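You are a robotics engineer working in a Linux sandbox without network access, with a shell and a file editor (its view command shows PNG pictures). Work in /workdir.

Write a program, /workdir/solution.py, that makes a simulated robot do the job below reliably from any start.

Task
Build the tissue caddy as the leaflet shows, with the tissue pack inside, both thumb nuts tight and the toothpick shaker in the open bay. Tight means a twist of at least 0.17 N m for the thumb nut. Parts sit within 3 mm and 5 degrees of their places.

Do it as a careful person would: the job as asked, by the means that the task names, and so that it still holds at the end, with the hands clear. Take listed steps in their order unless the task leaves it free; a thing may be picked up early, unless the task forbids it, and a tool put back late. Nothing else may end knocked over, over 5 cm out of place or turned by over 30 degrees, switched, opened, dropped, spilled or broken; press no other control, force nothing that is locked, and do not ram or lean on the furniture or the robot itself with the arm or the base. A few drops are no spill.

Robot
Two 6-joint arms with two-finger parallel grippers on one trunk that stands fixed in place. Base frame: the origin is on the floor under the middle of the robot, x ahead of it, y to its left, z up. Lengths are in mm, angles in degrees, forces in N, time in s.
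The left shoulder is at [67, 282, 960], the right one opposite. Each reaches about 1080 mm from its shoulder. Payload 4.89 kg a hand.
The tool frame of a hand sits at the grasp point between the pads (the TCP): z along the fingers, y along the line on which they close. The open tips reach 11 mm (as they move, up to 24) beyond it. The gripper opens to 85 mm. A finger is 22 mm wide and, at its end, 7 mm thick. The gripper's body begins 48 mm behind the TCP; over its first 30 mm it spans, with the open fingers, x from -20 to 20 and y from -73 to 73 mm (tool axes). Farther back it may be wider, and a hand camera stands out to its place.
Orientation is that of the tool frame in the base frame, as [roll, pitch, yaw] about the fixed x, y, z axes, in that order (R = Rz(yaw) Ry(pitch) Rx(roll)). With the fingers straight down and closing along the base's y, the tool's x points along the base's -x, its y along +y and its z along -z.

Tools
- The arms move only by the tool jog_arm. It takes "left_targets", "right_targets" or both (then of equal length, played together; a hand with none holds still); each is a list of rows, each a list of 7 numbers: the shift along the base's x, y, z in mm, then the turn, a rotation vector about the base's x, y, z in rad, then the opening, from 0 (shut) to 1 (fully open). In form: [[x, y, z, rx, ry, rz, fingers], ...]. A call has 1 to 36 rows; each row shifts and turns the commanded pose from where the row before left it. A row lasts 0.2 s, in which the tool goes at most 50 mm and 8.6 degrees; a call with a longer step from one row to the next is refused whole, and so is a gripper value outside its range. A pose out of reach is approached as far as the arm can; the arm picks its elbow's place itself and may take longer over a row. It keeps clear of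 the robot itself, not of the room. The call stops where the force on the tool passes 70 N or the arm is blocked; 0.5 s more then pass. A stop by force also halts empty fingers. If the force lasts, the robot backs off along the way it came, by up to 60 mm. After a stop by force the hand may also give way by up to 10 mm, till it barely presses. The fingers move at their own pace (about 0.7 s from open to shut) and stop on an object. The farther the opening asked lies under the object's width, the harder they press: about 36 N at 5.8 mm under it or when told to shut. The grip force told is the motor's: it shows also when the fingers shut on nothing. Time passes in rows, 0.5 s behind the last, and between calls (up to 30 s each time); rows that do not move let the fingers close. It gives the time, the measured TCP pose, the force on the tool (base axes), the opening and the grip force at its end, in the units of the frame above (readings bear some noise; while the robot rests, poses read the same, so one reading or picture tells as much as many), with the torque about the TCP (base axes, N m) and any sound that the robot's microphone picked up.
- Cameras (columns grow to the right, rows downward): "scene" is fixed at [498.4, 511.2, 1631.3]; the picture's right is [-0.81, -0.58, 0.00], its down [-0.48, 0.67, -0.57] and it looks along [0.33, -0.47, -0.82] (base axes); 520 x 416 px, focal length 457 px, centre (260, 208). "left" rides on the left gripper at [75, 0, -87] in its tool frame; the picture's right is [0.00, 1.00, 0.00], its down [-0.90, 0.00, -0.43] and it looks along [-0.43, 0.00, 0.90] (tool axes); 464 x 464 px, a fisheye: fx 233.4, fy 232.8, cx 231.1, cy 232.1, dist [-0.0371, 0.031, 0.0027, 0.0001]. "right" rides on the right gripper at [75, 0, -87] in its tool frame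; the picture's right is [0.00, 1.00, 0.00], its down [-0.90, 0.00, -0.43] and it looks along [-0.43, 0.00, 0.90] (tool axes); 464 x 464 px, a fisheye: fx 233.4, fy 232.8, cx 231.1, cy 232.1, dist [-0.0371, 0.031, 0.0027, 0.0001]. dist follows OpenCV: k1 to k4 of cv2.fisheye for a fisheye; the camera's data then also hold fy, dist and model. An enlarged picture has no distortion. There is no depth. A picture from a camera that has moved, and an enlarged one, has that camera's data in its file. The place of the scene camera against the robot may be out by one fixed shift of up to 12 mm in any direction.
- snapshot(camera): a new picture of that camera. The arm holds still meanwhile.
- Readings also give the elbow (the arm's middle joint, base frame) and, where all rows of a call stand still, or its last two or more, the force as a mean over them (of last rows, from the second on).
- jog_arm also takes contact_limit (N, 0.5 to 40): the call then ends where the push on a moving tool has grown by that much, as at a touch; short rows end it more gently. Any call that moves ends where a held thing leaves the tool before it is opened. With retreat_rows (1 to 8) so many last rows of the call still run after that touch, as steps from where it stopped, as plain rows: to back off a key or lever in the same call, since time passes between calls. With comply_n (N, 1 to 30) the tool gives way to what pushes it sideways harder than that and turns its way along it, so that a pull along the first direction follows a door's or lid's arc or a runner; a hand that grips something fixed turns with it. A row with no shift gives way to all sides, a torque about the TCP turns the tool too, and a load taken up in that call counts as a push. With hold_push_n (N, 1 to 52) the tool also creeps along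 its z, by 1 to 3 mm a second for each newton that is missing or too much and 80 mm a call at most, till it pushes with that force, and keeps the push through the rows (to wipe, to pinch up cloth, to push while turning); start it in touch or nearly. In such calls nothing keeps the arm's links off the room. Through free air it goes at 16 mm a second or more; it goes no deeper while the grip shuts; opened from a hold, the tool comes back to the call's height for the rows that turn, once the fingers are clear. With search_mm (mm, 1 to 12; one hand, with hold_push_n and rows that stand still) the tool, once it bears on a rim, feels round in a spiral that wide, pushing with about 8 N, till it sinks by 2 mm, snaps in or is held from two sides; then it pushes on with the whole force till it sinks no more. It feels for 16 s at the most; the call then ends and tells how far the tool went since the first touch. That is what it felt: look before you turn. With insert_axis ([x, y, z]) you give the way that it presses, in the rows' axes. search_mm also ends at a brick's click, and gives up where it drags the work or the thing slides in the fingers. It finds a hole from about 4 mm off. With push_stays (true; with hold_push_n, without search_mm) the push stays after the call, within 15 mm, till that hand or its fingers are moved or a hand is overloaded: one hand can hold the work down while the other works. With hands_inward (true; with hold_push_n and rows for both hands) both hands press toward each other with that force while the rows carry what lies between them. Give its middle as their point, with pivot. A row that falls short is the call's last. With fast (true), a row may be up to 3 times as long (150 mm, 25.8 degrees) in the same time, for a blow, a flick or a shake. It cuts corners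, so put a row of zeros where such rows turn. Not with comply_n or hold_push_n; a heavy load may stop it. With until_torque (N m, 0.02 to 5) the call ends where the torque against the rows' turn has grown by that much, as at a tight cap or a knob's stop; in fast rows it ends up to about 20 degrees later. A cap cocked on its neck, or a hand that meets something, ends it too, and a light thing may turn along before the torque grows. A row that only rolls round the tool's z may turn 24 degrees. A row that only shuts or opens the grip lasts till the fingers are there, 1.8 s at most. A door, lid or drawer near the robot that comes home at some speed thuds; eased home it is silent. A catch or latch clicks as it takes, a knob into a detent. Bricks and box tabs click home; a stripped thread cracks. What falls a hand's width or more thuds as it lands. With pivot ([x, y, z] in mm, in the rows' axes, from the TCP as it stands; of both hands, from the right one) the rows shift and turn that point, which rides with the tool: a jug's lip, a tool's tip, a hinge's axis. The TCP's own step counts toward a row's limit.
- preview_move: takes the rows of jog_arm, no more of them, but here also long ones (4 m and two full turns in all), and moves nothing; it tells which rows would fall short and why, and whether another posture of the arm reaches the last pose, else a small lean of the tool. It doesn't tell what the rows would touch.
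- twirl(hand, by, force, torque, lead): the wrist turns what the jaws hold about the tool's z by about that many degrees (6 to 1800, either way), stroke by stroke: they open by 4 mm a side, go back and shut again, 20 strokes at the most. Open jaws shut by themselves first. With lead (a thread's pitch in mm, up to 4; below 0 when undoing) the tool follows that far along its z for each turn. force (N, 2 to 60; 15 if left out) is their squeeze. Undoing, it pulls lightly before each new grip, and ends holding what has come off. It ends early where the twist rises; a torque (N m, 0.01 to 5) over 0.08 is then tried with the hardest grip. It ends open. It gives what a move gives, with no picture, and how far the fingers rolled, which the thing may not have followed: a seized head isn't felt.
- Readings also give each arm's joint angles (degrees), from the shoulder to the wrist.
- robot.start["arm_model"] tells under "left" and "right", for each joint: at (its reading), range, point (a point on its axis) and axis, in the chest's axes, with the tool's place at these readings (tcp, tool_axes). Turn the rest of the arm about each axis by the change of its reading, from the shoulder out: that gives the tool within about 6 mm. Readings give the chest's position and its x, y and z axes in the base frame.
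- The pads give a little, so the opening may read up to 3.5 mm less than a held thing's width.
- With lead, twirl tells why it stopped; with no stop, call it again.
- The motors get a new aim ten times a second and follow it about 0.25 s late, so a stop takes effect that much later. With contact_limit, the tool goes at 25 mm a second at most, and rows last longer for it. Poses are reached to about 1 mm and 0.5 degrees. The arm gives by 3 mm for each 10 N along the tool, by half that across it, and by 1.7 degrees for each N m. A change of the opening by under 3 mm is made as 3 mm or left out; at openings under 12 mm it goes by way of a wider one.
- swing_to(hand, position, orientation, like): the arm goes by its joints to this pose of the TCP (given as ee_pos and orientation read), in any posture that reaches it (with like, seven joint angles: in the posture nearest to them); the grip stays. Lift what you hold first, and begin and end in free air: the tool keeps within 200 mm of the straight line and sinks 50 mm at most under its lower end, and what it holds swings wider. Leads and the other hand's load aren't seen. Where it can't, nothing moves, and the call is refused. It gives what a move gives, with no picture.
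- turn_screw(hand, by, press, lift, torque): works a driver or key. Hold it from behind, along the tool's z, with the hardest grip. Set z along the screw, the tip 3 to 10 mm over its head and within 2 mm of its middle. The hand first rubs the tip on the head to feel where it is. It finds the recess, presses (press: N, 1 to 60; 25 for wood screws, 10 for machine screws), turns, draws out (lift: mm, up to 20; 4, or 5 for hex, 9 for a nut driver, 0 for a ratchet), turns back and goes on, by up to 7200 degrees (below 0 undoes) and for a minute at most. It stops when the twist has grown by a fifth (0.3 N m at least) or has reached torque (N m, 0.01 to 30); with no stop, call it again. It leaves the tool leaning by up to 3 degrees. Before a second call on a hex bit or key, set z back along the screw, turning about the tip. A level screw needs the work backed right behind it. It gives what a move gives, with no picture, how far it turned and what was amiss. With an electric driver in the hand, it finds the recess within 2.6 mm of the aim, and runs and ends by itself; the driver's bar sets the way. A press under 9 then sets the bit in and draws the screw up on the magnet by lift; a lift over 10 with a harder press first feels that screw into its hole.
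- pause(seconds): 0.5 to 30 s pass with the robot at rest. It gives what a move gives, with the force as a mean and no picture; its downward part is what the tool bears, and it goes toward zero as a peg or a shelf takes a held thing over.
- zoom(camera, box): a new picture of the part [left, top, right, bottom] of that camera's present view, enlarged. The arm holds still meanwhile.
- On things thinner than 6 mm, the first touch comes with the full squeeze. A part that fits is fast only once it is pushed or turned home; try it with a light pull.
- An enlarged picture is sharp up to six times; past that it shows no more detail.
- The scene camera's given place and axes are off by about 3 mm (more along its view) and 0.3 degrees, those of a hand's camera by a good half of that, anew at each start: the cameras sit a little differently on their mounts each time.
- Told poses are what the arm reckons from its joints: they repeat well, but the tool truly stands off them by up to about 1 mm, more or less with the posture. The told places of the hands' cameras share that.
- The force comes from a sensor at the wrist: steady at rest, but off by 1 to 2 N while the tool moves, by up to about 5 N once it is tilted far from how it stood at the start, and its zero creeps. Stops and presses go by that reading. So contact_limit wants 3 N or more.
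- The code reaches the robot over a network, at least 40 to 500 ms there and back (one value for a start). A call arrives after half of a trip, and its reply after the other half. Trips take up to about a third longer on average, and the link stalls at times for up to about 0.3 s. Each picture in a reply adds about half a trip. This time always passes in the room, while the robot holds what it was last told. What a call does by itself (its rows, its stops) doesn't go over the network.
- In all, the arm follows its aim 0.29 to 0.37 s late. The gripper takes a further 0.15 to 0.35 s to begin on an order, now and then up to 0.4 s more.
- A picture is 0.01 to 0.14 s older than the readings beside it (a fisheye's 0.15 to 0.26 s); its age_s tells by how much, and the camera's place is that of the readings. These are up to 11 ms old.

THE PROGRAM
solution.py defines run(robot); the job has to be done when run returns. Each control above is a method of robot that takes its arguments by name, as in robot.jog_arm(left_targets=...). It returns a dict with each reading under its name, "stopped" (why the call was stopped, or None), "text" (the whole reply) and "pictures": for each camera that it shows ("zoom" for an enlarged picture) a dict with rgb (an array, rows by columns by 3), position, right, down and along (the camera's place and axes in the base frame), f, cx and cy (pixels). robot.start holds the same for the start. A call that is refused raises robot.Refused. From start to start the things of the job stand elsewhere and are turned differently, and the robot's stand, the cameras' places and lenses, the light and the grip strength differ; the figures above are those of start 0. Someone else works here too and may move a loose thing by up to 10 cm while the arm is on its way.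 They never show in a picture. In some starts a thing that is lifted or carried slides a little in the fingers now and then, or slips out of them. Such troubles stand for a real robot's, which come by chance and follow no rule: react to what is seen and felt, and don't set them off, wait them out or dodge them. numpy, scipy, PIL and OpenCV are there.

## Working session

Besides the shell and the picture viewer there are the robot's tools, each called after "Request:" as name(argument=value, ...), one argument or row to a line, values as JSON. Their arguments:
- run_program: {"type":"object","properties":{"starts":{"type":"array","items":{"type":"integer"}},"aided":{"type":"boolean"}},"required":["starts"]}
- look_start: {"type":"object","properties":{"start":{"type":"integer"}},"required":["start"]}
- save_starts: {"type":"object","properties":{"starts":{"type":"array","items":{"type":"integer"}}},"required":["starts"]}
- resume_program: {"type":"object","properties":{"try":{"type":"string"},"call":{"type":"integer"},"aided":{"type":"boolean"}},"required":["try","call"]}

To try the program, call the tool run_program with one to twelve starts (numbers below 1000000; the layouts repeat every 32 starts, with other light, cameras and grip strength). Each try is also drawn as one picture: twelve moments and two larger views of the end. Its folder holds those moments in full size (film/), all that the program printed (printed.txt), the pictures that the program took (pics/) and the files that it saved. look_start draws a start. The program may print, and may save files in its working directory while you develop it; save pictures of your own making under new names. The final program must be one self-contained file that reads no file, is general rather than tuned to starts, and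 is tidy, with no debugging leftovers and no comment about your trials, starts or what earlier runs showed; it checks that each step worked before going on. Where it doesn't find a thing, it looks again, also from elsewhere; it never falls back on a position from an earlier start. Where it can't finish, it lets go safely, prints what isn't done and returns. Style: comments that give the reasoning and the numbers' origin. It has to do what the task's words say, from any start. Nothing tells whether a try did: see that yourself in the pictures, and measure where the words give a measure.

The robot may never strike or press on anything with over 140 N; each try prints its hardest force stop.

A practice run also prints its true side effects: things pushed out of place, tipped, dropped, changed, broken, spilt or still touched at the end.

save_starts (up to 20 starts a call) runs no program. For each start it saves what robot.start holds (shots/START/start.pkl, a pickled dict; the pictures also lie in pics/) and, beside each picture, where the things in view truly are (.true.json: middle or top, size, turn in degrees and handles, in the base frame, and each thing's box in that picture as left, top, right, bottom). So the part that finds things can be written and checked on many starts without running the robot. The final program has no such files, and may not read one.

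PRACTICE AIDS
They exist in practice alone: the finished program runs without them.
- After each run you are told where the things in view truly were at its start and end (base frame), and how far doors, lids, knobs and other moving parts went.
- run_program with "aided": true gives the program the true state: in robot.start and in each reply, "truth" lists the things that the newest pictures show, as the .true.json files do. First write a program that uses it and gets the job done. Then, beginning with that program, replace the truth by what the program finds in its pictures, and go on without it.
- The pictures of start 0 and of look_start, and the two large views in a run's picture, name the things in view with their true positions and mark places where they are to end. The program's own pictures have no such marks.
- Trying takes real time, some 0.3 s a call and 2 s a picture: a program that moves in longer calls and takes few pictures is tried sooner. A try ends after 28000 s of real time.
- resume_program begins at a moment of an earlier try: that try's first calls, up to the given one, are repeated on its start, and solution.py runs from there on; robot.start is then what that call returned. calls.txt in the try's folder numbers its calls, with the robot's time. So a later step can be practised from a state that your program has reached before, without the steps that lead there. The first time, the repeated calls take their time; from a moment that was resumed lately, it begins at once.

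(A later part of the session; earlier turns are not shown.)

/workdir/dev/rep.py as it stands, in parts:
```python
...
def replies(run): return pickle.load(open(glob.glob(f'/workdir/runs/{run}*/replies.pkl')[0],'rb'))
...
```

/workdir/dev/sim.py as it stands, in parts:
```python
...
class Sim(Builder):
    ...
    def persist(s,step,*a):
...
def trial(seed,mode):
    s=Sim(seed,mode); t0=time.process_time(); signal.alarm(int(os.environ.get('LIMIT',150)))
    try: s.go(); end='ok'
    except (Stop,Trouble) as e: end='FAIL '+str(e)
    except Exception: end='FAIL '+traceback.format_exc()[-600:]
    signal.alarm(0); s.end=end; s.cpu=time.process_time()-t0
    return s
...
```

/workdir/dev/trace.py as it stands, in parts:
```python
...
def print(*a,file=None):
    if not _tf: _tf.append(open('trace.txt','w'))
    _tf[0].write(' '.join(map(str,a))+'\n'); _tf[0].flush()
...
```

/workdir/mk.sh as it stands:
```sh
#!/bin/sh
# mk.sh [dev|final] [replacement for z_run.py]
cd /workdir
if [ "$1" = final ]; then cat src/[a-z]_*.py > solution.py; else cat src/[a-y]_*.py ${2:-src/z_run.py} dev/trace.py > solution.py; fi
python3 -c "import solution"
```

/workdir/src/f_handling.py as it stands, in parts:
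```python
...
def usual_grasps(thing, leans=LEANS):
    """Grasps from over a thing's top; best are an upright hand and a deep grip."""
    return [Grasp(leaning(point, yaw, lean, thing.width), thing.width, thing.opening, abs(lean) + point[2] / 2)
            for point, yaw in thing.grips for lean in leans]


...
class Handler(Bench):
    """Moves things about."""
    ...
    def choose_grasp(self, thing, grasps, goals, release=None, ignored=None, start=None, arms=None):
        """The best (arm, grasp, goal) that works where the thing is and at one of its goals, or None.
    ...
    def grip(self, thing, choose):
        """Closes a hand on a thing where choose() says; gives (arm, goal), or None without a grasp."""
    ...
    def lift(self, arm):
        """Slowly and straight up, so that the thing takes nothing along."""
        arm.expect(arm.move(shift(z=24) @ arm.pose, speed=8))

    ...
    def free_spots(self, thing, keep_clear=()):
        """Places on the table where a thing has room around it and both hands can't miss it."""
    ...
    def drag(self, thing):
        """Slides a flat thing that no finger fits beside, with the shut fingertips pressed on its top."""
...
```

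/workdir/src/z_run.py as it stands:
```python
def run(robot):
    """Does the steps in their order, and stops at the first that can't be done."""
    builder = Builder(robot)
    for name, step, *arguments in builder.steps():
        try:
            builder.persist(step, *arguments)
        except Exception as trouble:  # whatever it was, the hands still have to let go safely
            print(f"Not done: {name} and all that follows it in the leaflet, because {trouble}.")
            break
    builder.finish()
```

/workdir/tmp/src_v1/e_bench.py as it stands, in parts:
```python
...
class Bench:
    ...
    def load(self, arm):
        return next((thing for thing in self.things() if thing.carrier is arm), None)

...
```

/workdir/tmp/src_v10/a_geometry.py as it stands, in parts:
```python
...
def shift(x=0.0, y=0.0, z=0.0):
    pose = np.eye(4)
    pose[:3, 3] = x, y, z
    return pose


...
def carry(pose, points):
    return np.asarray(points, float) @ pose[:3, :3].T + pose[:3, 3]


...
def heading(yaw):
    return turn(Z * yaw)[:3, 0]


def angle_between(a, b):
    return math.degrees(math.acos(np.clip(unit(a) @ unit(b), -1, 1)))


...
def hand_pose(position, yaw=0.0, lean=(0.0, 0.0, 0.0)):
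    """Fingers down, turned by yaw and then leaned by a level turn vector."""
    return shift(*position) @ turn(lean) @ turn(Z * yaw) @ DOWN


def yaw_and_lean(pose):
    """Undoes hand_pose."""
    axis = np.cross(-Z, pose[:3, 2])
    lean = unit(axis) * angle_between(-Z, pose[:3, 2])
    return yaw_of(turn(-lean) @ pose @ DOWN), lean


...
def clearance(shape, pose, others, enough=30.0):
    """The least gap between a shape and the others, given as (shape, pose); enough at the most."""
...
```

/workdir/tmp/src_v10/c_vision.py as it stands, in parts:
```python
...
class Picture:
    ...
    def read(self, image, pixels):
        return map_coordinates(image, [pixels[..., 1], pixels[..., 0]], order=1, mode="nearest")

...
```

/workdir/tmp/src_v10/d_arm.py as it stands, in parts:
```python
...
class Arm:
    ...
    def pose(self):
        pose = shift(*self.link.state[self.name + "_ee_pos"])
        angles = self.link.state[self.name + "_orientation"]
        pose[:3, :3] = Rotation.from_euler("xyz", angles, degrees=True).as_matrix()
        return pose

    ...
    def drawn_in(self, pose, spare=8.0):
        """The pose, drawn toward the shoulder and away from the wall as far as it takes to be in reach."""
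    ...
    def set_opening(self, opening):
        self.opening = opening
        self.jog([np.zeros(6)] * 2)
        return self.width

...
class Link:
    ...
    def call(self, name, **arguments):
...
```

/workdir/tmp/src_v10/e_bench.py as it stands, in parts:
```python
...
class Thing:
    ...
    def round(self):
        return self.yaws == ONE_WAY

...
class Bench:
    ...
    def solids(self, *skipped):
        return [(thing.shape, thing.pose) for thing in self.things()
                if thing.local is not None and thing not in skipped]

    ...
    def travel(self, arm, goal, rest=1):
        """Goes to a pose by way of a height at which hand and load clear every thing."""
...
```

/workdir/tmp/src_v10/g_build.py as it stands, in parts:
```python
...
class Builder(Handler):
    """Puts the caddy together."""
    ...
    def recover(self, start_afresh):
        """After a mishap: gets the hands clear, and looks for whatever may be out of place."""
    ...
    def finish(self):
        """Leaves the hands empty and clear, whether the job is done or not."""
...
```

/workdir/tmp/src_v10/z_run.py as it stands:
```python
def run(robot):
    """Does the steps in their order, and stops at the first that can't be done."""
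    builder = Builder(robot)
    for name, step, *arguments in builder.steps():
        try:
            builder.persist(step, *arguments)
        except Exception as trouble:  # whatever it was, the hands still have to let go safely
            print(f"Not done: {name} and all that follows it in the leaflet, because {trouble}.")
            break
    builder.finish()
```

```bash
cd /workdir && cat > dev/z_drag.py <<'EOF'
def run(robot):
    builder = Builder(robot)
    rng=np.random.default_rng(int(robot.start['left_ee_pos'][0]*10))
    for step in (builder.survey, builder.calibrate, builder.read_rack):
        builder.persist(step)
    def ways_out(thing):
        others, ways = builder.solids(thing), []
        for azimuth in range(0, 360, 15):
            way=[shift(*l*heading(azimuth)) @ thing.pose for l in range(10,90,10)]
            room=min(clearance(thing.shape,p,others,60) for p in way)
            if carry(way[-1], thing.shape.middle)[0] > builder.edge+thing.shape.size/2 and room>3:
                ways.append((room+rng.random()*20,way))
        return [w for _,w in sorted(ways,key=lambda p:-p[0])]
    builder.ways_out=ways_out
    def try_drag(t):
        before=t.pose
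        try:
            builder.drag(t)
            print('INJECTED drag',t.name,'moved',np.round((t.pose-before)[:3,3],1),'turned',round(angle_between(before[:3,0],t.pose[:3,0]),1))
        except Trouble as e:
            print('drag failed',t.name,e); builder.recover(False)
    try_drag(builder.pack)
    for kind in ('long','short'):
        p=[q for q in builder.panels if q.name.startswith(kind)][0]
        try:
            held=builder.grip(p,lambda: builder.choose_grasp(p,usual_grasps(p),[[shift(z=40)@p.pose]]))
            arm=held[0]; builder.lift(arm)
            spots=builder.free_spots(p)
            spot=spots[rng.integers(min(len(spots),60))]
            yaw=yaw_and_lean(arm.pose)[0]
            builder.travel(arm,arm.drawn_in(hand_pose(spot+Z*110,yaw,heading(yaw)*20)))
            arm.set_opening(40); arm.link.call('pause',seconds=1); print('INJECTED drop',p.name,spot)
            builder.recover(False)
            try_drag(p)
        except Trouble as t: print('setup failed',t)
    builder.finish()
EOF
./mk.sh dev dev/z_drag.py; cat tmp/resume.txt; tail -n 5 tmp/sim_d1_0.txt | cut -c1-250; cat dev/sum.sh; ls runs | tail -n 5
```

```text
037_start271
d 506 26 ok 20s 205 | aside thumb nut; aside thumb nut
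d 508 28 FAIL there is no way to move the cross panel 10s 87 | aside shaker; aside thumb nut; aside thumb nut; dropped cross panel at [876.4  86.2 742.5] up [0. 1. 0.]; aside cross panel; TROUBLE there is no way to move the cross panel
d 510 30 ok 20s 220 | aside shaker; aside thumb nut; aside thumb nut
d 512 0 ok 10s 213 | dropped cross panel at [872.3 144.  742.5] up [0. 1. 0.]; aside thumb nut
d 514 2 ok 8s 191 | dropped tissue pack at [ 677.8 -316.7  765. ] up [0. 0. 1.]
#!/bin/sh
# sum.sh batch
for d in /workdir/runs/$1_start*; do echo "== $(basename $d) $(grep END $d/trace.txt)"; grep "trying again\|Not done\|Error\|!! truth\|heard\|left the tool" $d/trace.txt | cut -c1-${2:-150} | head -${3:-14}; done
046_start27
046_start28
046_start29
046_start30
046_start31
```

Request:
run_program(
  starts=[0,3,30],
  aided=true,
)

```text
start 0: the program ran to its end; ended at 347 s after 132 calls; force stops 0; side effects: none; picture: runs/047_start0/film.png
truly, at the start (base frame, mm): caddy frame middle [848.0, 42.0, 787.0], turned -98.0 degrees; cross panel middle [905.0, 253.0, 779.0], turned 13.0 degrees; cross panel middle [884.0, 346.0, 779.0], turned 13.0 degrees; cross panel middle [870.0, 409.0, 779.0], turned 13.0 degrees; long panel middle [863.0, 440.0, 779.0], turned 13.0 degrees; long panel middle [891.0, 315.0, 779.0], turned 13.0 degrees; short panel middle [898.0, 284.0, 779.0], turned 13.0 degrees; short panel middle [877.0, 378.0, 779.0], turned 13.0 degrees; tissue pack middle [686.0, -110.0, 765.0], turned -141.0 degrees; slotted lid middle [875.0, -266.0, 756.0], turned -62.0 degrees; toothpick shaker middle [1000.0, 28.0, 783.0], turned 18.0 degrees; thumb nut middle [711.0, 244.0, 747.0], turned -73.0 degrees; thumb nut middle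 [946.0, -32.0, 747.0], turned -94.0 degrees
truly, at the end (base frame, mm): caddy frame middle [848.0, 42.0, 787.0], turned -98.0 degrees; cross panel middle [905.0, 253.0, 779.0], turned 12.0 degrees; cross panel middle [884.0, 347.0, 779.0], turned 12.0 degrees; cross panel middle [870.0, 409.0, 779.0], turned 12.0 degrees; long panel middle [687.0, 437.0, 742.0], turned 7.0 degrees; long panel middle [891.0, 316.0, 779.0], turned 13.0 degrees; short panel middle [655.0, 312.0, 742.0], turned 12.0 degrees; short panel middle [877.0, 378.0, 779.0], turned 13.0 degrees; tissue pack middle [644.0, -253.0, 765.0], turned -141.0 degrees; slotted lid middle [875.0, -266.0, 756.0], turned -62.0 degrees; toothpick shaker middle [1000.0, 28.0, 783.0], turned 18.0 degrees; thumb nut middle [711.0, 244.0, 747.0], turned -73.0 degrees; thumb nut middle [946.0, -32.0, 747.0], turned -94.0 degrees; panel stand middle [884.0, 347.0, 753.0], turned -77.0 degrees

start 3: the program ran to its end; ended at 337 s after 132 calls; force stops 0; side effects: none; picture: runs/047_start3/film.png
truly, at the start (base frame, mm): caddy frame middle [861.0, -48.0, 787.0], turned -90.0 degrees; cross panel middle [889.0, 132.0, 779.0], turned -16.0 degrees; cross panel middle [914.0, 225.0, 779.0], turned -16.0 degrees; cross panel middle [932.0, 286.0, 779.0], turned -16.0 degrees; long panel middle [940.0, 317.0, 779.0], turned -16.0 degrees; long panel middle [906.0, 194.0, 779.0], turned -16.0 degrees; short panel middle [897.0, 163.0, 779.0], turned -16.0 degrees; short panel middle [923.0, 256.0, 779.0], turned -16.0 degrees; tissue pack middle [734.0, -257.0, 765.0], turned -127.0 degrees; slotted lid middle [895.0, -273.0, 756.0], turned -88.0 degrees; toothpick shaker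 middle [698.0, 126.0, 783.0], turned 93.0 degrees; thumb nut middle [742.0, -52.0, 747.0], turned 128.0 degrees; thumb nut middle [750.0, -156.0, 747.0], turned 8.0 degrees; lid rest middle [895.0, -273.0, 746.0], turned -88.0 degrees; black tray middle [215.0, 830.0, 755.0], turned 0.0 degrees
truly, at the end (base frame, mm): caddy frame middle [861.0, -48.0, 787.0], turned -90.0 degrees; cross panel middle [889.0, 132.0, 779.0], turned -16.0 degrees; cross panel middle [914.0, 225.0, 779.0], turned -16.0 degrees; cross panel middle [932.0, 286.0, 779.0], turned -16.0 degrees; long panel middle [940.0, 317.0, 779.0], turned -16.0 degrees; long panel middle [768.0, 446.0, 742.0], turned -21.0 degrees; short panel middle [691.0, 313.0, 742.0], turned 0.0 degrees; short panel middle [923.0, 256.0, 779.0], turned -16.0 degrees; tissue pack middle [693.0, -327.0, 765.0], turned -127.0 degrees; slotted lid middle [895.0, -273.0, 756.0], turned -88.0 degrees; toothpick shaker middle [698.0, 126.0, 783.0], turned 93.0 degrees; thumb nut middle [742.0, -52.0, 747.0], turned 128.0 degrees; thumb nut middle [750.0, -156.0, 747.0], turned 8.0 degrees

start 30: the program ran to its end; ended at 364 s after 134 calls; force stops 0; side effects: none; picture: runs/047_start30/film.png
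truly, at the start (base frame, mm): caddy frame middle [877.0, -23.0, 787.0], turned -92.0 degrees; cross panel middle [728.0, 176.0, 779.0], turned -28.0 degrees; cross panel middle [773.0, 261.0, 779.0], turned -28.0 degrees; cross panel middle [803.0, 317.0, 779.0], turned -28.0 degrees; long panel middle [818.0, 346.0, 779.0], turned -28.0 degrees; long panel middle [758.0, 232.0, 779.0], turned -28.0 degrees; short panel middle [743.0, 204.0, 779.0], turned -28.0 degrees; short panel middle [788.0, 289.0, 779.0], turned -28.0 degrees; tissue pack middle [744.0, -296.0, 765.0], turned 167.0 degrees; slotted lid middle [889.0, -294.0, 756.0], turned -89.0 degrees; toothpick shaker middle [753.0, -68.0, 783.0], turned 8.0 degrees; thumb nut middle [1009.0, 175.0, 747.0], turned -91.0 degrees; thumb nut middle [971.0, -111.0, 747.0], turned -90.0 degrees; panel stand middle [773.0, 261.0, 753.0], turned -118.0 degrees
truly, at the end (base frame, mm): caddy frame middle [877.0, -23.0, 787.0], turned -92.0 degrees; cross panel middle [728.0, 176.0, 779.0], turned -28.0 degrees; cross panel middle [773.0, 261.0, 779.0], turned -28.0 degrees; cross panel middle [803.0, 318.0, 779.0], turned -28.0 degrees; long panel middle [722.0, -270.0, 742.0], turned -11.0 degrees; long panel middle [758.0, 233.0, 779.0], turned -28.0 degrees; short panel middle [743.0, 204.0, 779.0], turned -28.0 degrees; short panel middle [695.0, 490.0, 742.0], turned -33.0 degrees; tissue pack middle [743.0, -376.0, 765.0], turned 167.0 degrees; slotted lid middle [889.0, -294.0, 756.0], turned -89.0 degrees; toothpick shaker middle [753.0, -68.0, 783.0], turned 8.0 degrees; thumb nut middle [1009.0, 175.0, 747.0], turned -91.0 degrees; thumb nut middle [971.0, -111.0, 747.0], turned -90.0 degrees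; panel stand middle [773.0, 261.0, 753.0], turned -118.0 degrees
```

```bash
cd /workdir && cp tmp/final_045.py solution.py; for d in runs/047_start*; do echo == $d; cat $d/printed.txt | cut -c1-200; done; cat /tmp/bash_jobs.1000/47b6ee2fdfd5/stdout | tail -n 30 | cut -c1-260
```

```text
== runs/047_start0
== runs/047_start3
== runs/047_start30
m 124 28 ok 23s 260 | aside shaker; aside thumb nut; aside thumb nut; moved frame to [862.8 -41.9  76.7]; moved frame to [830.3 -79.2  76.8]; aside thumb nut
m 41 9 ok 14s 201 | moved frame to [861.1 -31.7  74.1]; moved frame to [ 783.1 -109.6   52.9]
191 ok of 192
rm 333 13 FAIL there is no way to move the tissue pack 2s 55 | moved frame to [727.2 -74.1 114.4]; aside tissue pack; TROUBLE there is no way to move the tissue pack
117 ok of 128
d 414 30 FAIL there is no way to move the long panel 4s 94 | aside shaker; dropped long panel at [878.6 235.9 742.5] up [0. 1. 0.]; aside long panel; TROUBLE there is no way to move the long panel
d 420 4 FAIL there is no way to move the long panel 5s 110 | aside shaker; dropped long panel at [875.5 116.9 742.5] up [0. 1. 0.]; aside long panel; TROUBLE there is no way to move the long panel
d 424 8 FAIL there is no way to move the cross panel 4s 40 | aside shaker; dropped cross panel at [714.6 219.5 742.5] up [0. 1. 0.]; aside cross panel; TROUBLE there is no way to move the cross panel
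d 428 12 FAIL there is no way to move the long panel 7s 107 | aside thumb nut; dropped long panel at [933.2 203.4 742.5] up [0. 1. 0.]; aside long panel; TROUBLE there is no way to move the long panel
d 452 4 FAIL there is no way to move the short panel 5s 136 | aside shaker; dropped short panel at [832.8   4.4 742.5] up [0. 1. 0.]; aside short panel; TROUBLE there is no way to move the short panel
d 466 18 FAIL there is no way to move the long panel 3s 91 | dropped long panel at [827.9 -64.4 742.5] up [0. 1. 0.]; aside long panel; TROUBLE there is no way to move the long panel
d 478 30 FAIL there is no way to move the cross panel 4s 53 | aside shaker; dropped cross panel at [823.9 137.4 742.5] up [0. 1. 0.]; aside cross panel; TROUBLE there is no way to move the cross panel
d 488 8 FAIL there is no way to move the long panel 4s 94 | aside shaker; dropped long panel at [734.5 169.6 742.5] up [0. 1. 0.]; aside long panel; TROUBLE there is no way to move the long panel
d 500 20 FAIL there is no way to move the long panel 7s 96 | aside thumb nut; dropped long panel at [773.3  72.9 742.5] up [0. 1. 0.]; aside long panel; TROUBLE there is no way to move the long panel
d 508 28 FAIL there is no way to move the cross panel 10s 87 | aside shaker; aside thumb nut; aside thumb nut; dropped cross panel at [876.4  86.2 742.5] up [0. 1. 0.]; aside cross panel; TROUBLE there is no way to move the cross panel
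d 527 15 FAIL there is no way to move the cross panel 9s 80 | aside thumb nut; aside thumb nut; dropped cross panel at [796.8 219.6 742.5] up [0. 1. 0.]; aside cross panel; TROUBLE there is no way to move the cross panel
```

```bash
cd /workdir && for d in runs/047_start*; do echo == $d; grep -n "INJECTED\|failed\|trying again\|!! truth" $d/trace.txt | cut -c1-220; done; sed -n 1,60p dev/trace.py
```

```text
== runs/047_start0
22:      !! truth tissue pack [ 644. -253.  765.] yaw -141.0 tilt 0 off [-21.43 -66.06  -0.  ] 0
28:INJECTED drag tissue pack moved [ -42.1 -144.1   -0. ] turned 0.3
35:INJECTED drop long panel [684.93 369.93 740.  ]
38:      !! truth long panel [685. 361. 742.] yaw 7.0 tilt 90 off [  2.74 -21.37 -74.29] -5
60:      !! truth long panel [687. 437. 742.] yaw 7.0 tilt 90 off [ 2.59 -6.05 -0.5 ] 0
67:INJECTED drag long panel moved [ 0.7 75.2  0. ] turned 0.9
74:INJECTED drop short panel [699.98 340.   740.  ]
77:      !! truth short panel [698. 339. 742.] yaw 12.0 tilt 90 off [  0.81 -11.02 -79.78] -0
105:      !! truth short panel [655. 312. 742.] yaw 12.0 tilt 90 off [24.83 12.08 -0.5 ] -1
112:INJECTED drag short panel moved [-44.4 -27.4  -0. ] turned 1.4
== runs/047_start3
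28:INJECTED drag tissue pack moved [-41.7 -70.5  -0. ] turned 0.2
35:INJECTED drop long panel [706.94 420.   740.  ]
38:      !! truth long panel [702. 406. 742.] yaw -16.0 tilt 90 off [ -8.36 -26.42 -75.99] -0
59:      !! truth long panel [768. 446. 742.] yaw -21.0 tilt 90 off [-3.47 -0.54 -0.5 ] -6
66:INJECTED drag long panel moved [62.8 40.6  0. ] turned 4.6
73:INJECTED drop short panel [701.99 340.   740.  ]
76:      !! truth short panel [747. 329. 742.] yaw 1.0 tilt 90 off [ 42.85 -21.36 -79.95] 17
104:      !! truth short panel [691. 313. 742.] yaw 0.0 tilt 90 off [22.13  5.16 -0.5 ] -1
111:INJECTED drag short panel moved [-55.9 -16.7   0. ] turned 0.6
== runs/047_start30
28:INJECTED drag tissue pack moved [  0.9 -79.2  -0. ] turned 0.1
35:INJECTED drop long panel [ 736.98 -200.    740.  ]
38:      !! truth long panel [ 704. -192.  742.] yaw -27.0 tilt 90 off [-14.01 -25.64 -75.6 ] 1
59:      !! truth long panel [ 722. -270.  742.] yaw -11.0 tilt 90 off [-3.16 -0.38 -0.5 ] 15
66:INJECTED drag long panel moved [ 25.2 -79.4  -0. ] turned 15.6
73:INJECTED drop short panel [711.98 460.   740.  ]
76:      !! truth short panel [704. 446. 742.] yaw -34.0 tilt 90 off [-12.43 -23.33 -80.71] -6
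104:      !! truth short panel [695. 490. 742.] yaw -33.0 tilt 90 off [ 10.96 -34.32  -0.5 ] 1
111:INJECTED drag short panel moved [-8.6 44.  -0. ] turned 0.3
import pickle, time, traceback
np.set_printoptions(precision=2, suppress=True, linewidth=190)
_tf=[]
def print(*a,file=None):
    if not _tf: _tf.append(open('trace.txt','w'))
    _tf[0].write(' '.join(map(str,a))+'\n'); _tf[0].flush()
def _ti(self,t): Exception.__init__(self,t); print('trying again:',t)
Trouble.__init__=_ti
PICS=[]; LINK=[None]; TRUTH={}
def sp(T): return "None" if T is None else f"({T[0,3]:.2f},{T[1,3]:.2f},{T[2,3]:.2f}) yaw {yaw_of(T):.2f} tilt {angle_between(T[:3,2],Z):.2f}"
def tnow(): return f"[{LINK[0].n} {LINK[0].state['t']:.0f}s]"
REPLIES=[]; REPLAY=[]
def dump(): pickle.dump(PICS,open('log.pkl','wb')); pickle.dump(REPLIES,open('replies.pkl','wb'))
def show(a,tag=''):
    L=a.link.state; h=a.name
    print(f"  {tnow()} {tag} {h}",L[h+'_ee_pos'],L[h+'_orientation'],'F',L[h+'_contact_force'],'T',L[h+'_torque'],'w',L[h+'_gripper_width'],L[h+'_gripper_force'])
def note(r): return ' | '.join(l for l in r['text'].split('\n') if l.strip() and not l.startswith(('left_','right_','chest','t:','left joints','right joints')))
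_call=Link.call
def call(self,name,**k):
    LINK[0]=self; self.n=getattr(self,'n',0)+1
    if REPLAY:
        nm,r=REPLAY.pop(0)
        if nm!=name: raise RuntimeError(f'replay out of step at {self.n}: {name} for {nm}')
        self.state.update(r)
        if not REPLAY: print('---- live ----')
    else: r=_call(self,name,**k)
    REPLIES.append((name,r))
    if name=='zoom' and r.get('truth') and JOB[0]: compare(r['truth'])
    if name!='zoom':
        t=note(r)
        if r.get('stopped') or name!='jog_arm' or 'sound' in t.lower() or 'short' in t.lower(): print('   ',tnow(),name,'>>',t.replace('the force on the tool changed by as much as was asked; the commanded pose now lies on the row\'s line, as far along as the tool got','TOUCH')[:330])
    return r
Link.call=call
NAMES={'caddy frame':'frame','slotted lid':'lid','toothpick shaker':'shaker','panel stand':'rack'}; SAID={}
def compare(truth):
    for t in truth:
        TRUTH[t['name'],tuple(t['centre'])]=t
        n=NAMES.get(t['name'],t['name']); c=np.array(t['centre']); mine=[x for x in JOB[0].things() if x.name==n and x.local is not None and n!='leaflet']
        if not mine: continue
        x=min(mine,key=lambda x:np.linalg.norm(carry(x.pose,x.shape.middle)-c)); d=c-carry(x.pose,x.shape.middle)
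        if n in('rack','frame'): d[2]=0
        if x.carrier is JOB[0].frame and np.linalg.norm(d)<7: continue
        dy=(t['yaw']-yaw_of(x.pose)+45)%90-45 if len(x.yaws)>1 else 0
        if (np.linalg.norm(d)>5 or abs(dy)>3 or abs(t.get('tilt',0)-angle_between(x.pose[:3,2],Z))>4) and (n,*c) not in SAID:
            SAID[(n,*c)]=1; print('      !! truth',n,c,'yaw',t['yaw'],'tilt',t.get('tilt'),'off',d,f'{dy:.0f}')
_ph=Arm.photograph
def ph(self,*a,**k):
    p=_ph(self,*a,**k); p.id=len(PICS)
    PICS.append(dict(rgb=p.rgb,f=p.f,centre=p.centre,told=p.told,pose=p.pose,white=self.white,hand=self.pose,w=self.width,arm=self.name,call=self.link.n,truth=self.link.state.get('truth'),
        things=[(t.name,t.pose) for t in JOB[0].things() if t.local is not None] if JOB[0] else []))
    return p
Arm.photograph=ph
key=lambda s:s.colour.replace(' ','')+f'{s.size:.0f}'+'c'*(len(s.pieces)>10)
JOB=[None]; QUIET=[0]
_fit=fit_outlines
def fit_outlines(fits,pictures,*a,**k):
    G=[f.pose for f in fits]; r=_fit(fits,pictures,*a,**k)
    if not QUIET[0]:
        for f,g in zip(fits,G): print(f"      fit {f.shape.colour}{f.shape.size:.0f} p{[p.id for p in pictures]} {f.share:.2f} n{f.count} d",steps_of(inv(f.axes)@f.pose@inv(f.local)),steps_of(r) if k.get('shaky') and f is fits[0] else '')
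        for p in pictures: PICS[p.id]['fits']=[(key(f.shape),f.pose) for f in fits]; PICS[p.id]['pose2']=p.pose
```

```bash
cd /workdir && sed -n 10,30p runs/047_start0/trace.txt | cut -c1-250; grep -n "" runs/047_start0/calls.txt | sed -n 26,48p | cut -c1-220; python3 - <<'EOF'
import pickle
R=pickle.load(open('runs/047_start0/replies.pkl','rb'))
for i,(n,r) in enumerate(R[24:46],25):
    t=[x for x in (r.get('truth') or []) if x['name']=='tissue pack']
    print(i,n,r.get('t'),r.get('right_ee_pos'),r.get('right_contact_force'),r.get('right_gripper_width'),t and t[0]['centre'])
EOF
```

```text
      best walnut273 p[2, 3, 4, 5] 0.72 n729 d [-0.21 -0.13 -0.07 -0.03 -0.03  0.35]
      fit walnut273 p[2, 3, 4, 5] 0.95 n975 d [-0.07 -0.95 -0.    0.02 -0.03 -0.23] [-0.85 -0.65 -0.66 -0.05 -0.09  0.05]
      best walnut273 p[6, 7, 8, 9] 0.86 n909 d [-0.27  1.35  2.25  0.01 -0.14 -0.02]
      fit walnut273 p[6, 7, 8, 9] 0.96 n1025 d [ 0.3   0.25  0.01 -0.   -0.07 -0.04] [ 0.61  0.02  2.65  0.15 -0.05  0.03]
   mount [ 0.61  0.02  2.65  0.15 -0.05  0.03] [-0.85 -0.65 -0.66 -0.05 -0.09  0.05] (847.89,42.78,740.00) yaw -98.56 tilt 0.00
[23 52s] read_rack 
      best rack251 p[10, 11] 0.66 n282 d [-1.35 -0.89  0.01 -0.02  0.07  0.11]
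      best pine273 p[10, 11] 0.97 n380 d [ 0.01 -1.05 -0.07  0.03 -0.08 -0.03]
   grasp tissue pack   right [ 686.14 -109.67  814.2 ] (1.229930740074496e-15, array([-0., -0.,  0.])) goal (665.43,-186.94,740.00) yaw 38.69 tilt 0.00
  [30 69s] opening 0.0 right [686.2, -110.2, 913.3] [179.9, 0.0, 180.0] F [0.7, -0.7, 0.1] T [0.09, 0.09, -0.01] w 0.0 28.8
  [32 73s] lower right 20.0 -> 19.9 right [686.2, -109.8, 809.6] [-179.6, 0.1, -180.0] F [0.9, 0.6, 0.3] T [-0.08, 0.13, 0.0] w 0.0 28.9
[34 80s] find_again tissue pack
      !! truth tissue pack [ 644. -253.  765.] yaw -141.0 tilt 0 off [-21.43 -66.06  -0.  ] 0
      best blue131 p[12, 13] 0.08 n16 d [-1.91  2.43  0.18 -0.    0.   -0.19]
      best blue131 p[12, 13] 0.12 n25 d [-2.    1.89  7.22  4.78  4.06 -0.44]
      locate blue131 p[12, 13] ['644,-254,740,39 s0.53 0.94', '644,-254,740,39 s0.40 0.94', '627,-233,767,38 s0.53 0.65']
   examined True (644.07,-253.73,740.00) yaw 38.40 tilt 0.00 p 14
   found (644.07,-253.73,740.00) yaw 38.40 tilt 0.00
INJECTED drag tissue pack moved [ -42.1 -144.1   -0. ] turned 0.3
   grasp long panel   left [863.54 440.73 813.7 ] (12.376180014640296, array([ 0., -0.,  0.])) goal (863.54,440.73,788.00) yaw 12.38 tilt 0.00
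      best pine152 p[17] 1.00 n145 d [-0.33  0.13  0.06  0.07  0.02 -0.12]
26:26 59.4 s jog_arm
27:27 59.7 s zoom
28:28 63.5 s jog_arm
29:29 66.6 s jog_arm
30:30 68.7 s jog_arm
31:31 70.8 s jog_arm
32:32 73.1 s jog_arm
33:33 77.4 s jog_arm
34:34 79.5 s jog_arm
35:35 83.1 s jog_arm
36:36 83.4 s zoom
37:37 88.4 s jog_arm
38:38 88.7 s zoom
39:39 98.3 s jog_arm
40:40 98.6 s zoom
41:41 105.1 s jog_arm
42:42 105.4 s zoom
43:43 110.0 s jog_arm
44:44 110.3 s zoom
45:45 115.2 s jog_arm
46:46 118.3 s jog_arm
47:47 118.6 s zoom
48:48 120.3 s jog_arm
25 jog_arm 56.9 [519.5, -399.8, 1000.1] [1.6, -0.5, 0.0] 85.2 [686.0, -110.0, 765.0]
26 zoom None None None None [686.0, -110.0, 765.0]
27 jog_arm 59.4 [519.5, -399.8, 1000.1] [1.6, -0.4, 0.1] 85.2 [686.0, -110.0, 765.0]
28 zoom None None None None [686.0, -110.0, 765.0]
29 jog_arm 63.5 [519.4, -399.6, 1000.2] [0.9, -0.8, 0.1] 85.2 [686.0, -110.0, 765.0]
30 jog_arm 66.6 [686.2, -110.1, 913.2] [0.6, -0.7, 0.2] 85.2 [686.0, -110.0, 765.0]
31 jog_arm 68.7 [686.2, -110.2, 913.3] [0.7, -0.7, 0.1] 0.0 [686.0, -110.0, 765.0]
32 jog_arm 70.8 [686.0, -109.5, 829.5] [0.7, -1.2, -0.2] 0.0 [663.0, -180.0, 765.0]
33 jog_arm 73.1 [686.2, -109.8, 809.6] [0.9, 0.6, 0.3] 0.0 [663.0, -180.0, 765.0]
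34 jog_arm 77.4 [665.9, -185.6, 807.1] [1.3, 1.1, 4.0] 0.0 [644.0, -253.0, 765.0]
35 jog_arm 79.5 [665.9, -186.5, 874.8] [0.9, -0.3, -0.2] 0.0 [644.0, -253.0, 765.0]
36 jog_arm 83.1 [635.8, -157.2, 956.2] [-0.8, -1.1, 0.8] 0.0 [644.0, -253.0, 765.0]
37 zoom None None None None [644.0, -253.0, 765.0]
38 jog_arm 88.4 [648.0, -224.6, 956.2] [0.8, -0.1, -0.8] 85.2 [644.0, -253.0, 765.0]
39 zoom None None None None [644.0, -253.0, 765.0]
40 jog_arm 98.3 [700.9, -221.6, 947.1] [1.2, 0.4, 0.7] 85.2 [644.0, -253.0, 765.0]
41 zoom None None None None [644.0, -253.0, 765.0]
42 jog_arm 105.1 [577.8, -252.7, 946.8] [-0.3, -1.9, -0.1] 85.2 [644.0, -253.0, 765.0]
43 zoom None None None None [644.0, -253.0, 765.0]
44 jog_arm 110.0 [643.9, -320.5, 946.5] [0.7, 0.7, -1.9] 85.2 [644.0, -253.0, 765.0]
45 zoom None None None None [644.0, -253.0, 765.0]
46 jog_arm 115.2 [519.1, -399.9, 999.6] [0.5, -0.1, 0.5] 85.2 [644.0, -253.0, 765.0]
```

```bash
cd /workdir && cat dev/sim.py | head -150; cat dev/many.sh; cat tmp/q.py
```

```text
"""Kinematic dry run of the planner: no vision, no physics. sim.py FIRST LAST [mode]"""
import os; os.environ['OMP_NUM_THREADS']=os.environ['OPENBLAS_NUM_THREADS']='1'
import glob,pickle,time,sys,signal,traceback
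for f in sorted(glob.glob(os.environ.get('SRC','/workdir/src')+'/[a-y]_*.py')): exec(compile(open(f).read(),f,'exec'))
np.set_printoptions(precision=1,suppress=True,linewidth=200); cv2.setNumThreads(1)
LAY=pickle.load(open('/workdir/tmp/layouts.pkl','rb'))
class Stop(BaseException): pass
class Robot:
    class Refused(Exception): pass
    def __init__(s,start): s.start=start
    def jog_arm(s,**k):
        out={'stopped':None}
        for arm in s.b.arms:
            rows=k.get(arm.name+'_targets')
            if not rows: continue
            P=arm.pose
            for r in rows:
                P=shift(*(P[:3,3]+r[:3]))@turn(np.degrees(r[3:6]))@shift(*-P[:3,3])@P
            reach,roll,_=arm.posture(P)
            if reach<-2 or abs(roll)>175: s.b.notes.append(f'REACH {arm.name} {reach:.0f} {roll:.0f} {P[:3,3]} in {[f.name for f in traceback.extract_stack()[-8:-4]]}')
            out[arm.name+'_ee_pos']=P[:3,3]; out[arm.name+'_orientation']=Rotation.from_matrix(P[:3,:3]).as_euler('xyz',degrees=True)
            out[arm.name+'_gripper_width']=rows[-1][6]*85+(7 if arm.grasp and abs(rows[-1][6]*85+7-arm.grasp.width)<.01 else 0)
        s.b.calls+=1
        return out
    def twirl(s,**k): return {'stopped':'torque asked for','fingers rolled':2000}
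Arm.holds=lambda s:True
Arm.settle=lambda s,*a:None
class Sim(Builder):
    def __init__(s,seed,mode):
        s.rng=g=np.random.default_rng(seed); o=LAY[seed%32]; r=Robot(o['start']); r.b=s; super().__init__(r)
        s.notes,s.calls,s.mode=[],0,mode; s.edge,s.ends=o['edge'],o['ends']; s.arms[1].least_y=s.ends[0]-20; s.rack.shape=RACK
        nuts=list(s.nuts)
        for n,T in o['things']:
            if n.endswith(' panel'): t=new_panel(n.split()[0]); s.panels.append(t); t.put_at(T,s.rack)
            else: t=nuts.pop(0) if n=='thumb nut' else next(t for t in s.things() if t.name==n); t.put_at(T)
        s.lid.put_at(s.lid.pose,None)
        for t in (s.frame,s.pack,s.shaker,*s.nuts): t.put_at(shift(*g.normal(0,1.5,2))@t.pose)
        if 'r' in mode:   # new layout
            for t in (s.shaker,*s.nuts): t.local=None
            s.move(s.frame,0,70,20,25); s.move(s.pack,0,70,180,25)
            for t in (s.shaker,*s.nuts):
                t.put_at(place(800,0,TABLE,g.uniform(0,360)))
                for _ in range(999):
                    t.put_at(place(g.uniform(s.edge+20,1025),g.uniform(-320,290),TABLE,g.uniform(0,360)))
                    if s.fine(t,25): break
        s.shoves=set(g.choice(16,g.integers(1,3),replace=False)) if 'm' in mode else set(); s.grips=0
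        s.drop={int(g.integers(0,14))} if 'd' in mode else set()
    def fine(s,t,gap):
        p=t.points(); others=s.solids(t,*s.carried(t))
        near=min(np.linalg.norm(t.middle[:2]-a.base[:2]) for a in s.arms)
        return p[:,0].min()>s.edge+3 and near<1025 and p[:,1].min()>s.ends[0]+60 and p[:,1].max()<s.ends[1]-30 and clearance(t.shape,t.pose,others)>gap
    def move(s,t,lo,hi,yaw,gap):
        P=t.pose
        for _ in range(200):
            t.put_at(shift(*s.rng.uniform(lo,hi)*heading(s.rng.uniform(0,360)))@shift(*P[:3,3])@turn(Z*s.rng.uniform(-yaw,yaw))@shift(*-P[:3,3])@P)
            if s.fine(t,gap): return True
        t.put_at(P)
    def photograph(s,*a,**k): return None
    def look_at(s,*a,**k): return True
    def grip(s,thing,choose):
        s.grips+=1
        if s.grips-1 in s.shoves and choose():
            t=thing if thing.carrier is None and thing is not s.lid and thing not in s.panels else s.frame
            if s.move(t,50,100,8,12): s.notes.append(f'moved {t.name} to {level_place(t.pose)}'); raise Trouble('moved')
        return super().grip(thing,choose)
    def find_again(s,t):
        s.look_around(t.middle,110+t.shape.size/2)
        if t.carrier is None:
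            if (t.round or t is s.pack) and not s.close_views(t): s.notes.append('NO VIEWS '+t.name)
            t.put_at(shift(*s.rng.normal(0,2 if t is s.frame else .7,2))@t.pose)
    def measure(s,arm,t):
        if s.grips-1 in s.drop and t is not s.lid:
            s.drop.clear(); a,b_=t.origin[:2,3],t.middle[:2]
            for _ in range(300):
                rest,_y=(R:=t.rests(0))[s.rng.integers(t in s.panels,len(R))]
                t.put_at(place(*(a+(b_-a)*s.rng.uniform(0,1)+s.rng.normal(0,40,2)),0,s.rng.uniform(0,360))@rest)
                if s.fine(t,4): break
            else: t.put_at(laid(t.shape,t.pose,t.up,s.free_spots(t)[0]))
            s.notes.append(f'dropped {t.name} at {t.middle} up {t.up}'); s.doubted.add(t); raise Trouble('moved')
        s.view(s.other(arm),s.watch(arm,t),None); s.park(s.other(arm))
    def feel_in(s,arm,t,h): arm.move(s.over_seat(t,h)); arm.move(s.over_seat(t,t.short_of)); return 0
    def press_home(s,*a): pass
    def start_nut(s,arm,nut):
        hover=s.over_seat(nut,28); yaw=yaw_and_lean(hover)[0]+arm.posture(hover)[1]+140
        s.park(s.other(arm)); s.travel(arm,hand_pose(hover[:3,3],yaw)); arm.move(hand_pose(hover[:3,3]-Z*23,yaw))
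        s.release(arm,nut,nut.opening,s.frame); nut.put_at(s.frame.pose@shift(z=NUT_RUN)@nut.seat,s.frame)
    def drag(s,t): s.notes.append('drag '+t.name); return super().drag(t)
    def set_aside(s,t,*a,**k): s.notes.append('aside '+t.name); return super().set_aside(t,*a,**k)
    def persist(s,step,*a):
        def st(*a):
            try: return step(*a)
            except Trouble as e:
                if str(e)!='moved':
                    s.notes.append('TROUBLE '+str(e))
                    if sum(n=='TROUBLE '+str(e) for n in s.notes)>=s.patience: raise Stop(str(e))
                raise
        return super().persist(st,*a)
    patience=int(os.environ.get('PAT',1))
    def go(s):
        for name,step,*a in s.steps():
            if step not in (s.survey,s.calibrate,s.read_rack): s.persist(step,*a)
        s.finish()
def alarm(*a): raise Stop('timeout')
signal.signal(signal.SIGALRM,alarm)
def trial(seed,mode):
    s=Sim(seed,mode); t0=time.process_time(); signal.alarm(int(os.environ.get('LIMIT',150)))
    try: s.go(); end='ok'
    except (Stop,Trouble) as e: end='FAIL '+str(e)
    except Exception: end='FAIL '+traceback.format_exc()[-600:]
    signal.alarm(0); s.end=end; s.cpu=time.process_time()-t0
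    return s
if __name__=='__main__' and len(sys.argv)>1:
    mode=sys.argv[1]
    for seed in eval(sys.argv[2]):
        s=trial(seed,mode)
        print(mode,seed,seed%32,s.end,f'{s.cpu:.0f}s',s.calls,'|','; '.join(s.notes),flush=True)
#!/bin/sh
# many.sh mode first last tag
cd /workdir
python3 dev/sim.py $1 "range($2,$3,2)" > tmp/sim_$4_0.txt 2>&1 &
python3 dev/sim.py $1 "range($2+1,$3,2)" > tmp/sim_$4_1.txt 2>&1
wait
cat tmp/sim_$4_?.txt > tmp/sim_$4.txt; rm tmp/sim_$4_?.txt
echo "$(grep -c ' ok ' tmp/sim_$4.txt) ok of $(wc -l < tmp/sim_$4.txt)"; grep "FAIL\|REACH\|NO VIEWS" tmp/sim_$4.txt | cut -c1-300
import sys; args=sys.argv[1:]; sys.argv=sys.argv[:1]
exec(open('/workdir/dev/sim.py').read())
from PIL import Image,ImageDraw
cases=eval(args[0]); S=0.62; W=int(1000*S*.66); H=int(620*S*.66*1.0)
W,H=520,330; k=.52
im=Image.new('RGB',(W*3,H*-(-len(cases)//3)),'white'); d=ImageDraw.Draw(im)
for i,(m,seed) in enumerate(cases):
    s=trial(seed,m); ox,oy=W*(i%3),H*(i//3)
    px=lambda p:(ox+(500-p[1])*k,oy+(1190-p[0])*k)
    bad=[t for t in s.things() if t.local is not None and t.carrier is None and t.name in s.end and (t.fallen or t not in s.panels)]
    for t in s.things():
        if t.local is None: continue
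        for pc in t.shape.pieces:
            P=carry(t.pose,pc.corners); ring=cv2.convexHull(np.float32(P[:,:2]))[:,0]
            d.polygon([px(p) for p in ring],outline='red' if t in bad else 'black')
    d.line([px((s.edge,500)),px((s.edge,-500))],fill='blue'); d.text((ox+4,oy+4),f'{m}{seed} {s.end}',fill='black'); d.rectangle([ox,oy,ox+W,oy+H],outline='gray')
    for t in bad:
        print(m,seed,t.name,'open',len(s.open_grasps(t)),'spots',len(s.free_spots(t)),'w/o:',{o.name:len(s.open_grasps(t,o)) for o in s.things() if o is not t and o.local is not None and len(s.open_grasps(t,o))>len(s.open_grasps(t))})
im.save('/workdir/tmp/a.png')
```

```bash
cd /workdir && (python3 dev/sim.py d "[414,424,488,508]" > tmp/s0.txt 2>&1 & python3 dev/sim.py d "[420,478,500,527]" > tmp/s1.txt 2>&1; wait); cat tmp/s0.txt tmp/s1.txt | cut -c1-330
```

```text
d 414 30 FAIL the long panel can't be handed over 6s 118 | aside shaker; dropped long panel at [878.6 235.9 742.5] up [0. 1. 0.]; aside long panel; drag long panel; aside long panel; drag long panel; aside long panel; drag long panel; TROUBLE the long panel can't be handed over
d 424 8 ok 10s 215 | aside shaker; dropped cross panel at [813.1 380.  742.5] up [0. 1. 0.]
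d 488 8 FAIL the long panel can't be handed over 5s 118 | aside shaker; dropped long panel at [843.1 380.  742.5] up [0. 1. 0.]; aside long panel; drag long panel; aside long panel; drag long panel; aside long panel; drag long panel; TROUBLE the long panel can't be handed over
d 508 28 FAIL the cross panel can't be handed over 11s 112 | aside shaker; aside thumb nut; aside thumb nut; dropped cross panel at [876.4  86.2 742.5] up [0. 1. 0.]; aside cross panel; drag cross panel; aside cross panel; drag cross panel; aside cross panel; drag cross panel; TROUBLE the cross panel can't be handed over
d 420 4 ok 16s 232 | aside shaker; dropped long panel at [745.1 380.  742.5] up [0. 1. 0.]; aside thumb nut
d 478 30 FAIL the cross panel can't be handed over 5s 77 | aside shaker; dropped cross panel at [823.9 137.4 742.5] up [0. 1. 0.]; aside cross panel; drag cross panel; aside cross panel; drag cross panel; aside cross panel; drag cross panel; TROUBLE the cross panel can't be handed over
d 500 20 ok 18s 215 | aside thumb nut; dropped long panel at [689.1 400.  742.5] up [0. 1. 0.]
d 527 15 ok 18s 235 | aside thumb nut; aside thumb nut; dropped cross panel at [796.8 219.6 742.5] up [0. 1. 0.]; aside cross panel; drag cross panel
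```

```bash
cd /workdir && python3 tmp/q.py "[('d',414),('d',488),('d',508),('d',478)]" 2>&1 | cut -c1-300
```

```text
d 414 long panel open 14 spots 9 w/o: {}
d 488 long panel open 14 spots 4 w/o: {}
d 508 cross panel open 14 spots 28 w/o: {'tissue pack': 16}
d 478 cross panel open 17 spots 39 w/o: {}
```

View /workdir/tmp/a.png

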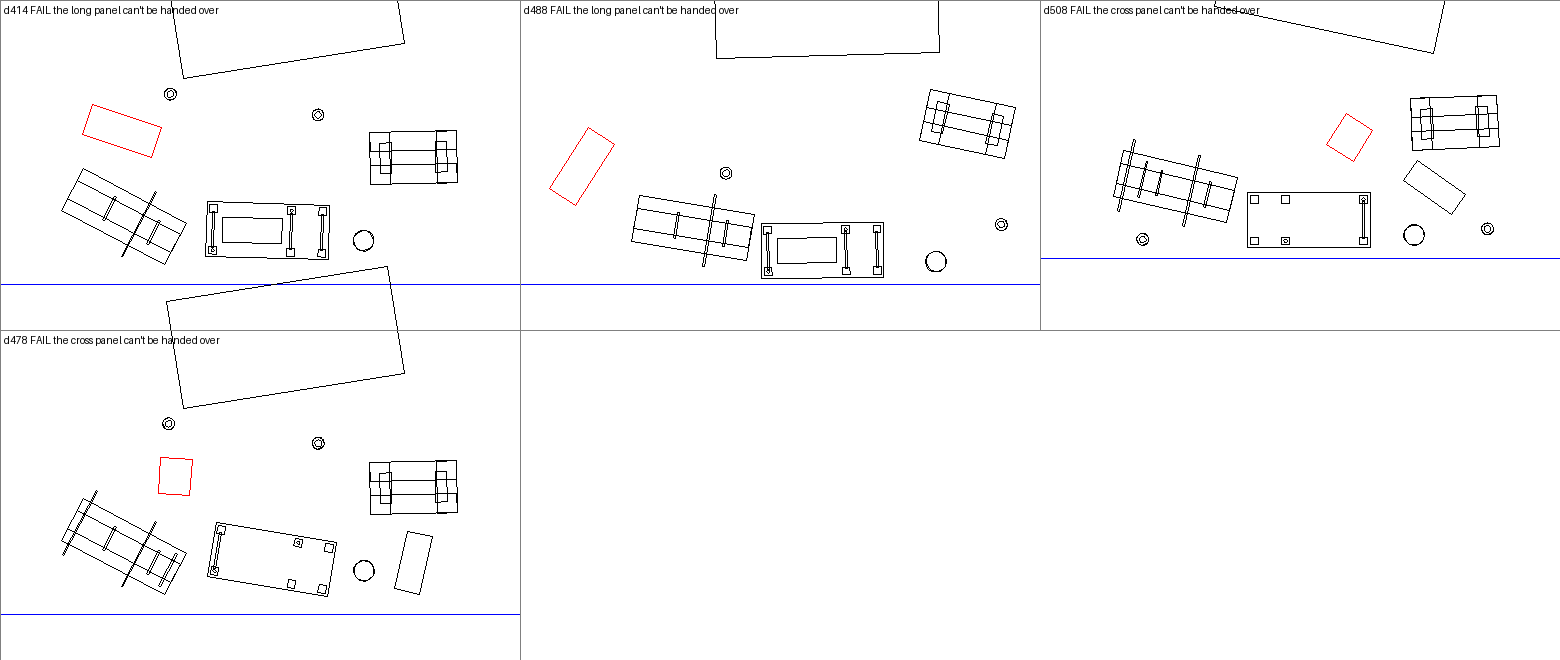

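```bash
cd /workdir && cat > tmp/w.py <<'EOF'
import sys; sys.argv=sys.argv[:1]
exec(open('/workdir/dev/sim.py').read())
_pp=Handler.plan_passing
def pp(s,p,g):
    r=_pp(s,p,g); print('  plans',len(r),[(x[0].name,x[2][:2,3]) for x in r],'spots',np.array(sorted(s.free_spots(p), key=lambda spot: abs(spot[1]))[:40:4])[:,:2].tolist()); return r
Handler.plan_passing=pp
for seed in (414,488,508,478):
    s=trial(seed,'d'); print(seed,s.end)
EOF
python3 tmp/w.py 2>&1 | cut -c1-330
```

```text
  plans 0 [] spots [[743.1251108373577, -420.0], [743.1251108373577, -480.0], [823.1251108373577, -480.0]]
  plans 0 [] spots [[743.1251108373577, -420.0], [743.1251108373577, -480.0], [823.1251108373577, -480.0]]
  plans 0 [] spots [[743.1251108373577, -420.0], [743.1251108373577, -480.0], [823.1251108373577, -480.0]]
414 FAIL the long panel can't be handed over
  plans 0 [] spots [[843.1251108373577, 380.0]]
  plans 0 [] spots [[843.1251108373577, 380.0]]
  plans 0 [] spots [[843.1251108373577, 380.0]]
488 FAIL the long panel can't be handed over
  plans 0 [] spots [[823.119762575278, -400.0], [763.119762575278, 440.0], [823.119762575278, 440.0], [783.119762575278, -440.0], [823.119762575278, 460.0], [843.119762575278, -460.0], [823.119762575278, -480.0]]
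  plans 0 [] spots [[823.119762575278, -400.0], [823.119762575278, -440.0], [843.119762575278, -440.0], [783.119762575278, -440.0], [823.119762575278, -460.0], [803.119762575278, -460.0], [823.119762575278, -480.0]]
  plans 0 [] spots [[823.119762575278, -400.0], [823.119762575278, -440.0], [763.119762575278, 440.0], [803.119762575278, 440.0], [783.119762575278, -460.0], [783.119762575278, 460.0], [823.119762575278, -480.0]]
508 FAIL the cross panel can't be handed over
  plans 0 [] spots [[713.1197625752778, -400.0], [733.1197625752778, -420.0], [833.1197625752778, 440.0], [753.1197625752778, -440.0], [833.1197625752778, 460.0], [773.1197625752778, 460.0], [733.1197625752778, -460.0], [813.1197625752778, -460.0], [773.1197625752778, -480.0], [813.1197625752778, -480.0]]
  plans 0 [] spots [[713.1197625752778, -400.0], [733.1197625752778, -420.0], [833.1197625752778, 440.0], [713.1197625752778, -440.0], [833.1197625752778, 460.0], [793.1197625752778, 460.0], [733.1197625752778, -460.0], [813.1197625752778, -460.0], [773.1197625752778, -480.0], [713.1197625752778, -480.0]]
  plans 0 [] spots [[713.1197625752778, -400.0], [733.1197625752778, -420.0], [833.1197625752778, 440.0], [713.1197625752778, -440.0], [833.1197625752778, 460.0], [793.1197625752778, 460.0], [733.1197625752778, -460.0], [813.1197625752778, -460.0], [773.1197625752778, -480.0], [713.1197625752778, -480.0]]
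478 FAIL the cross panel can't be handed over
```

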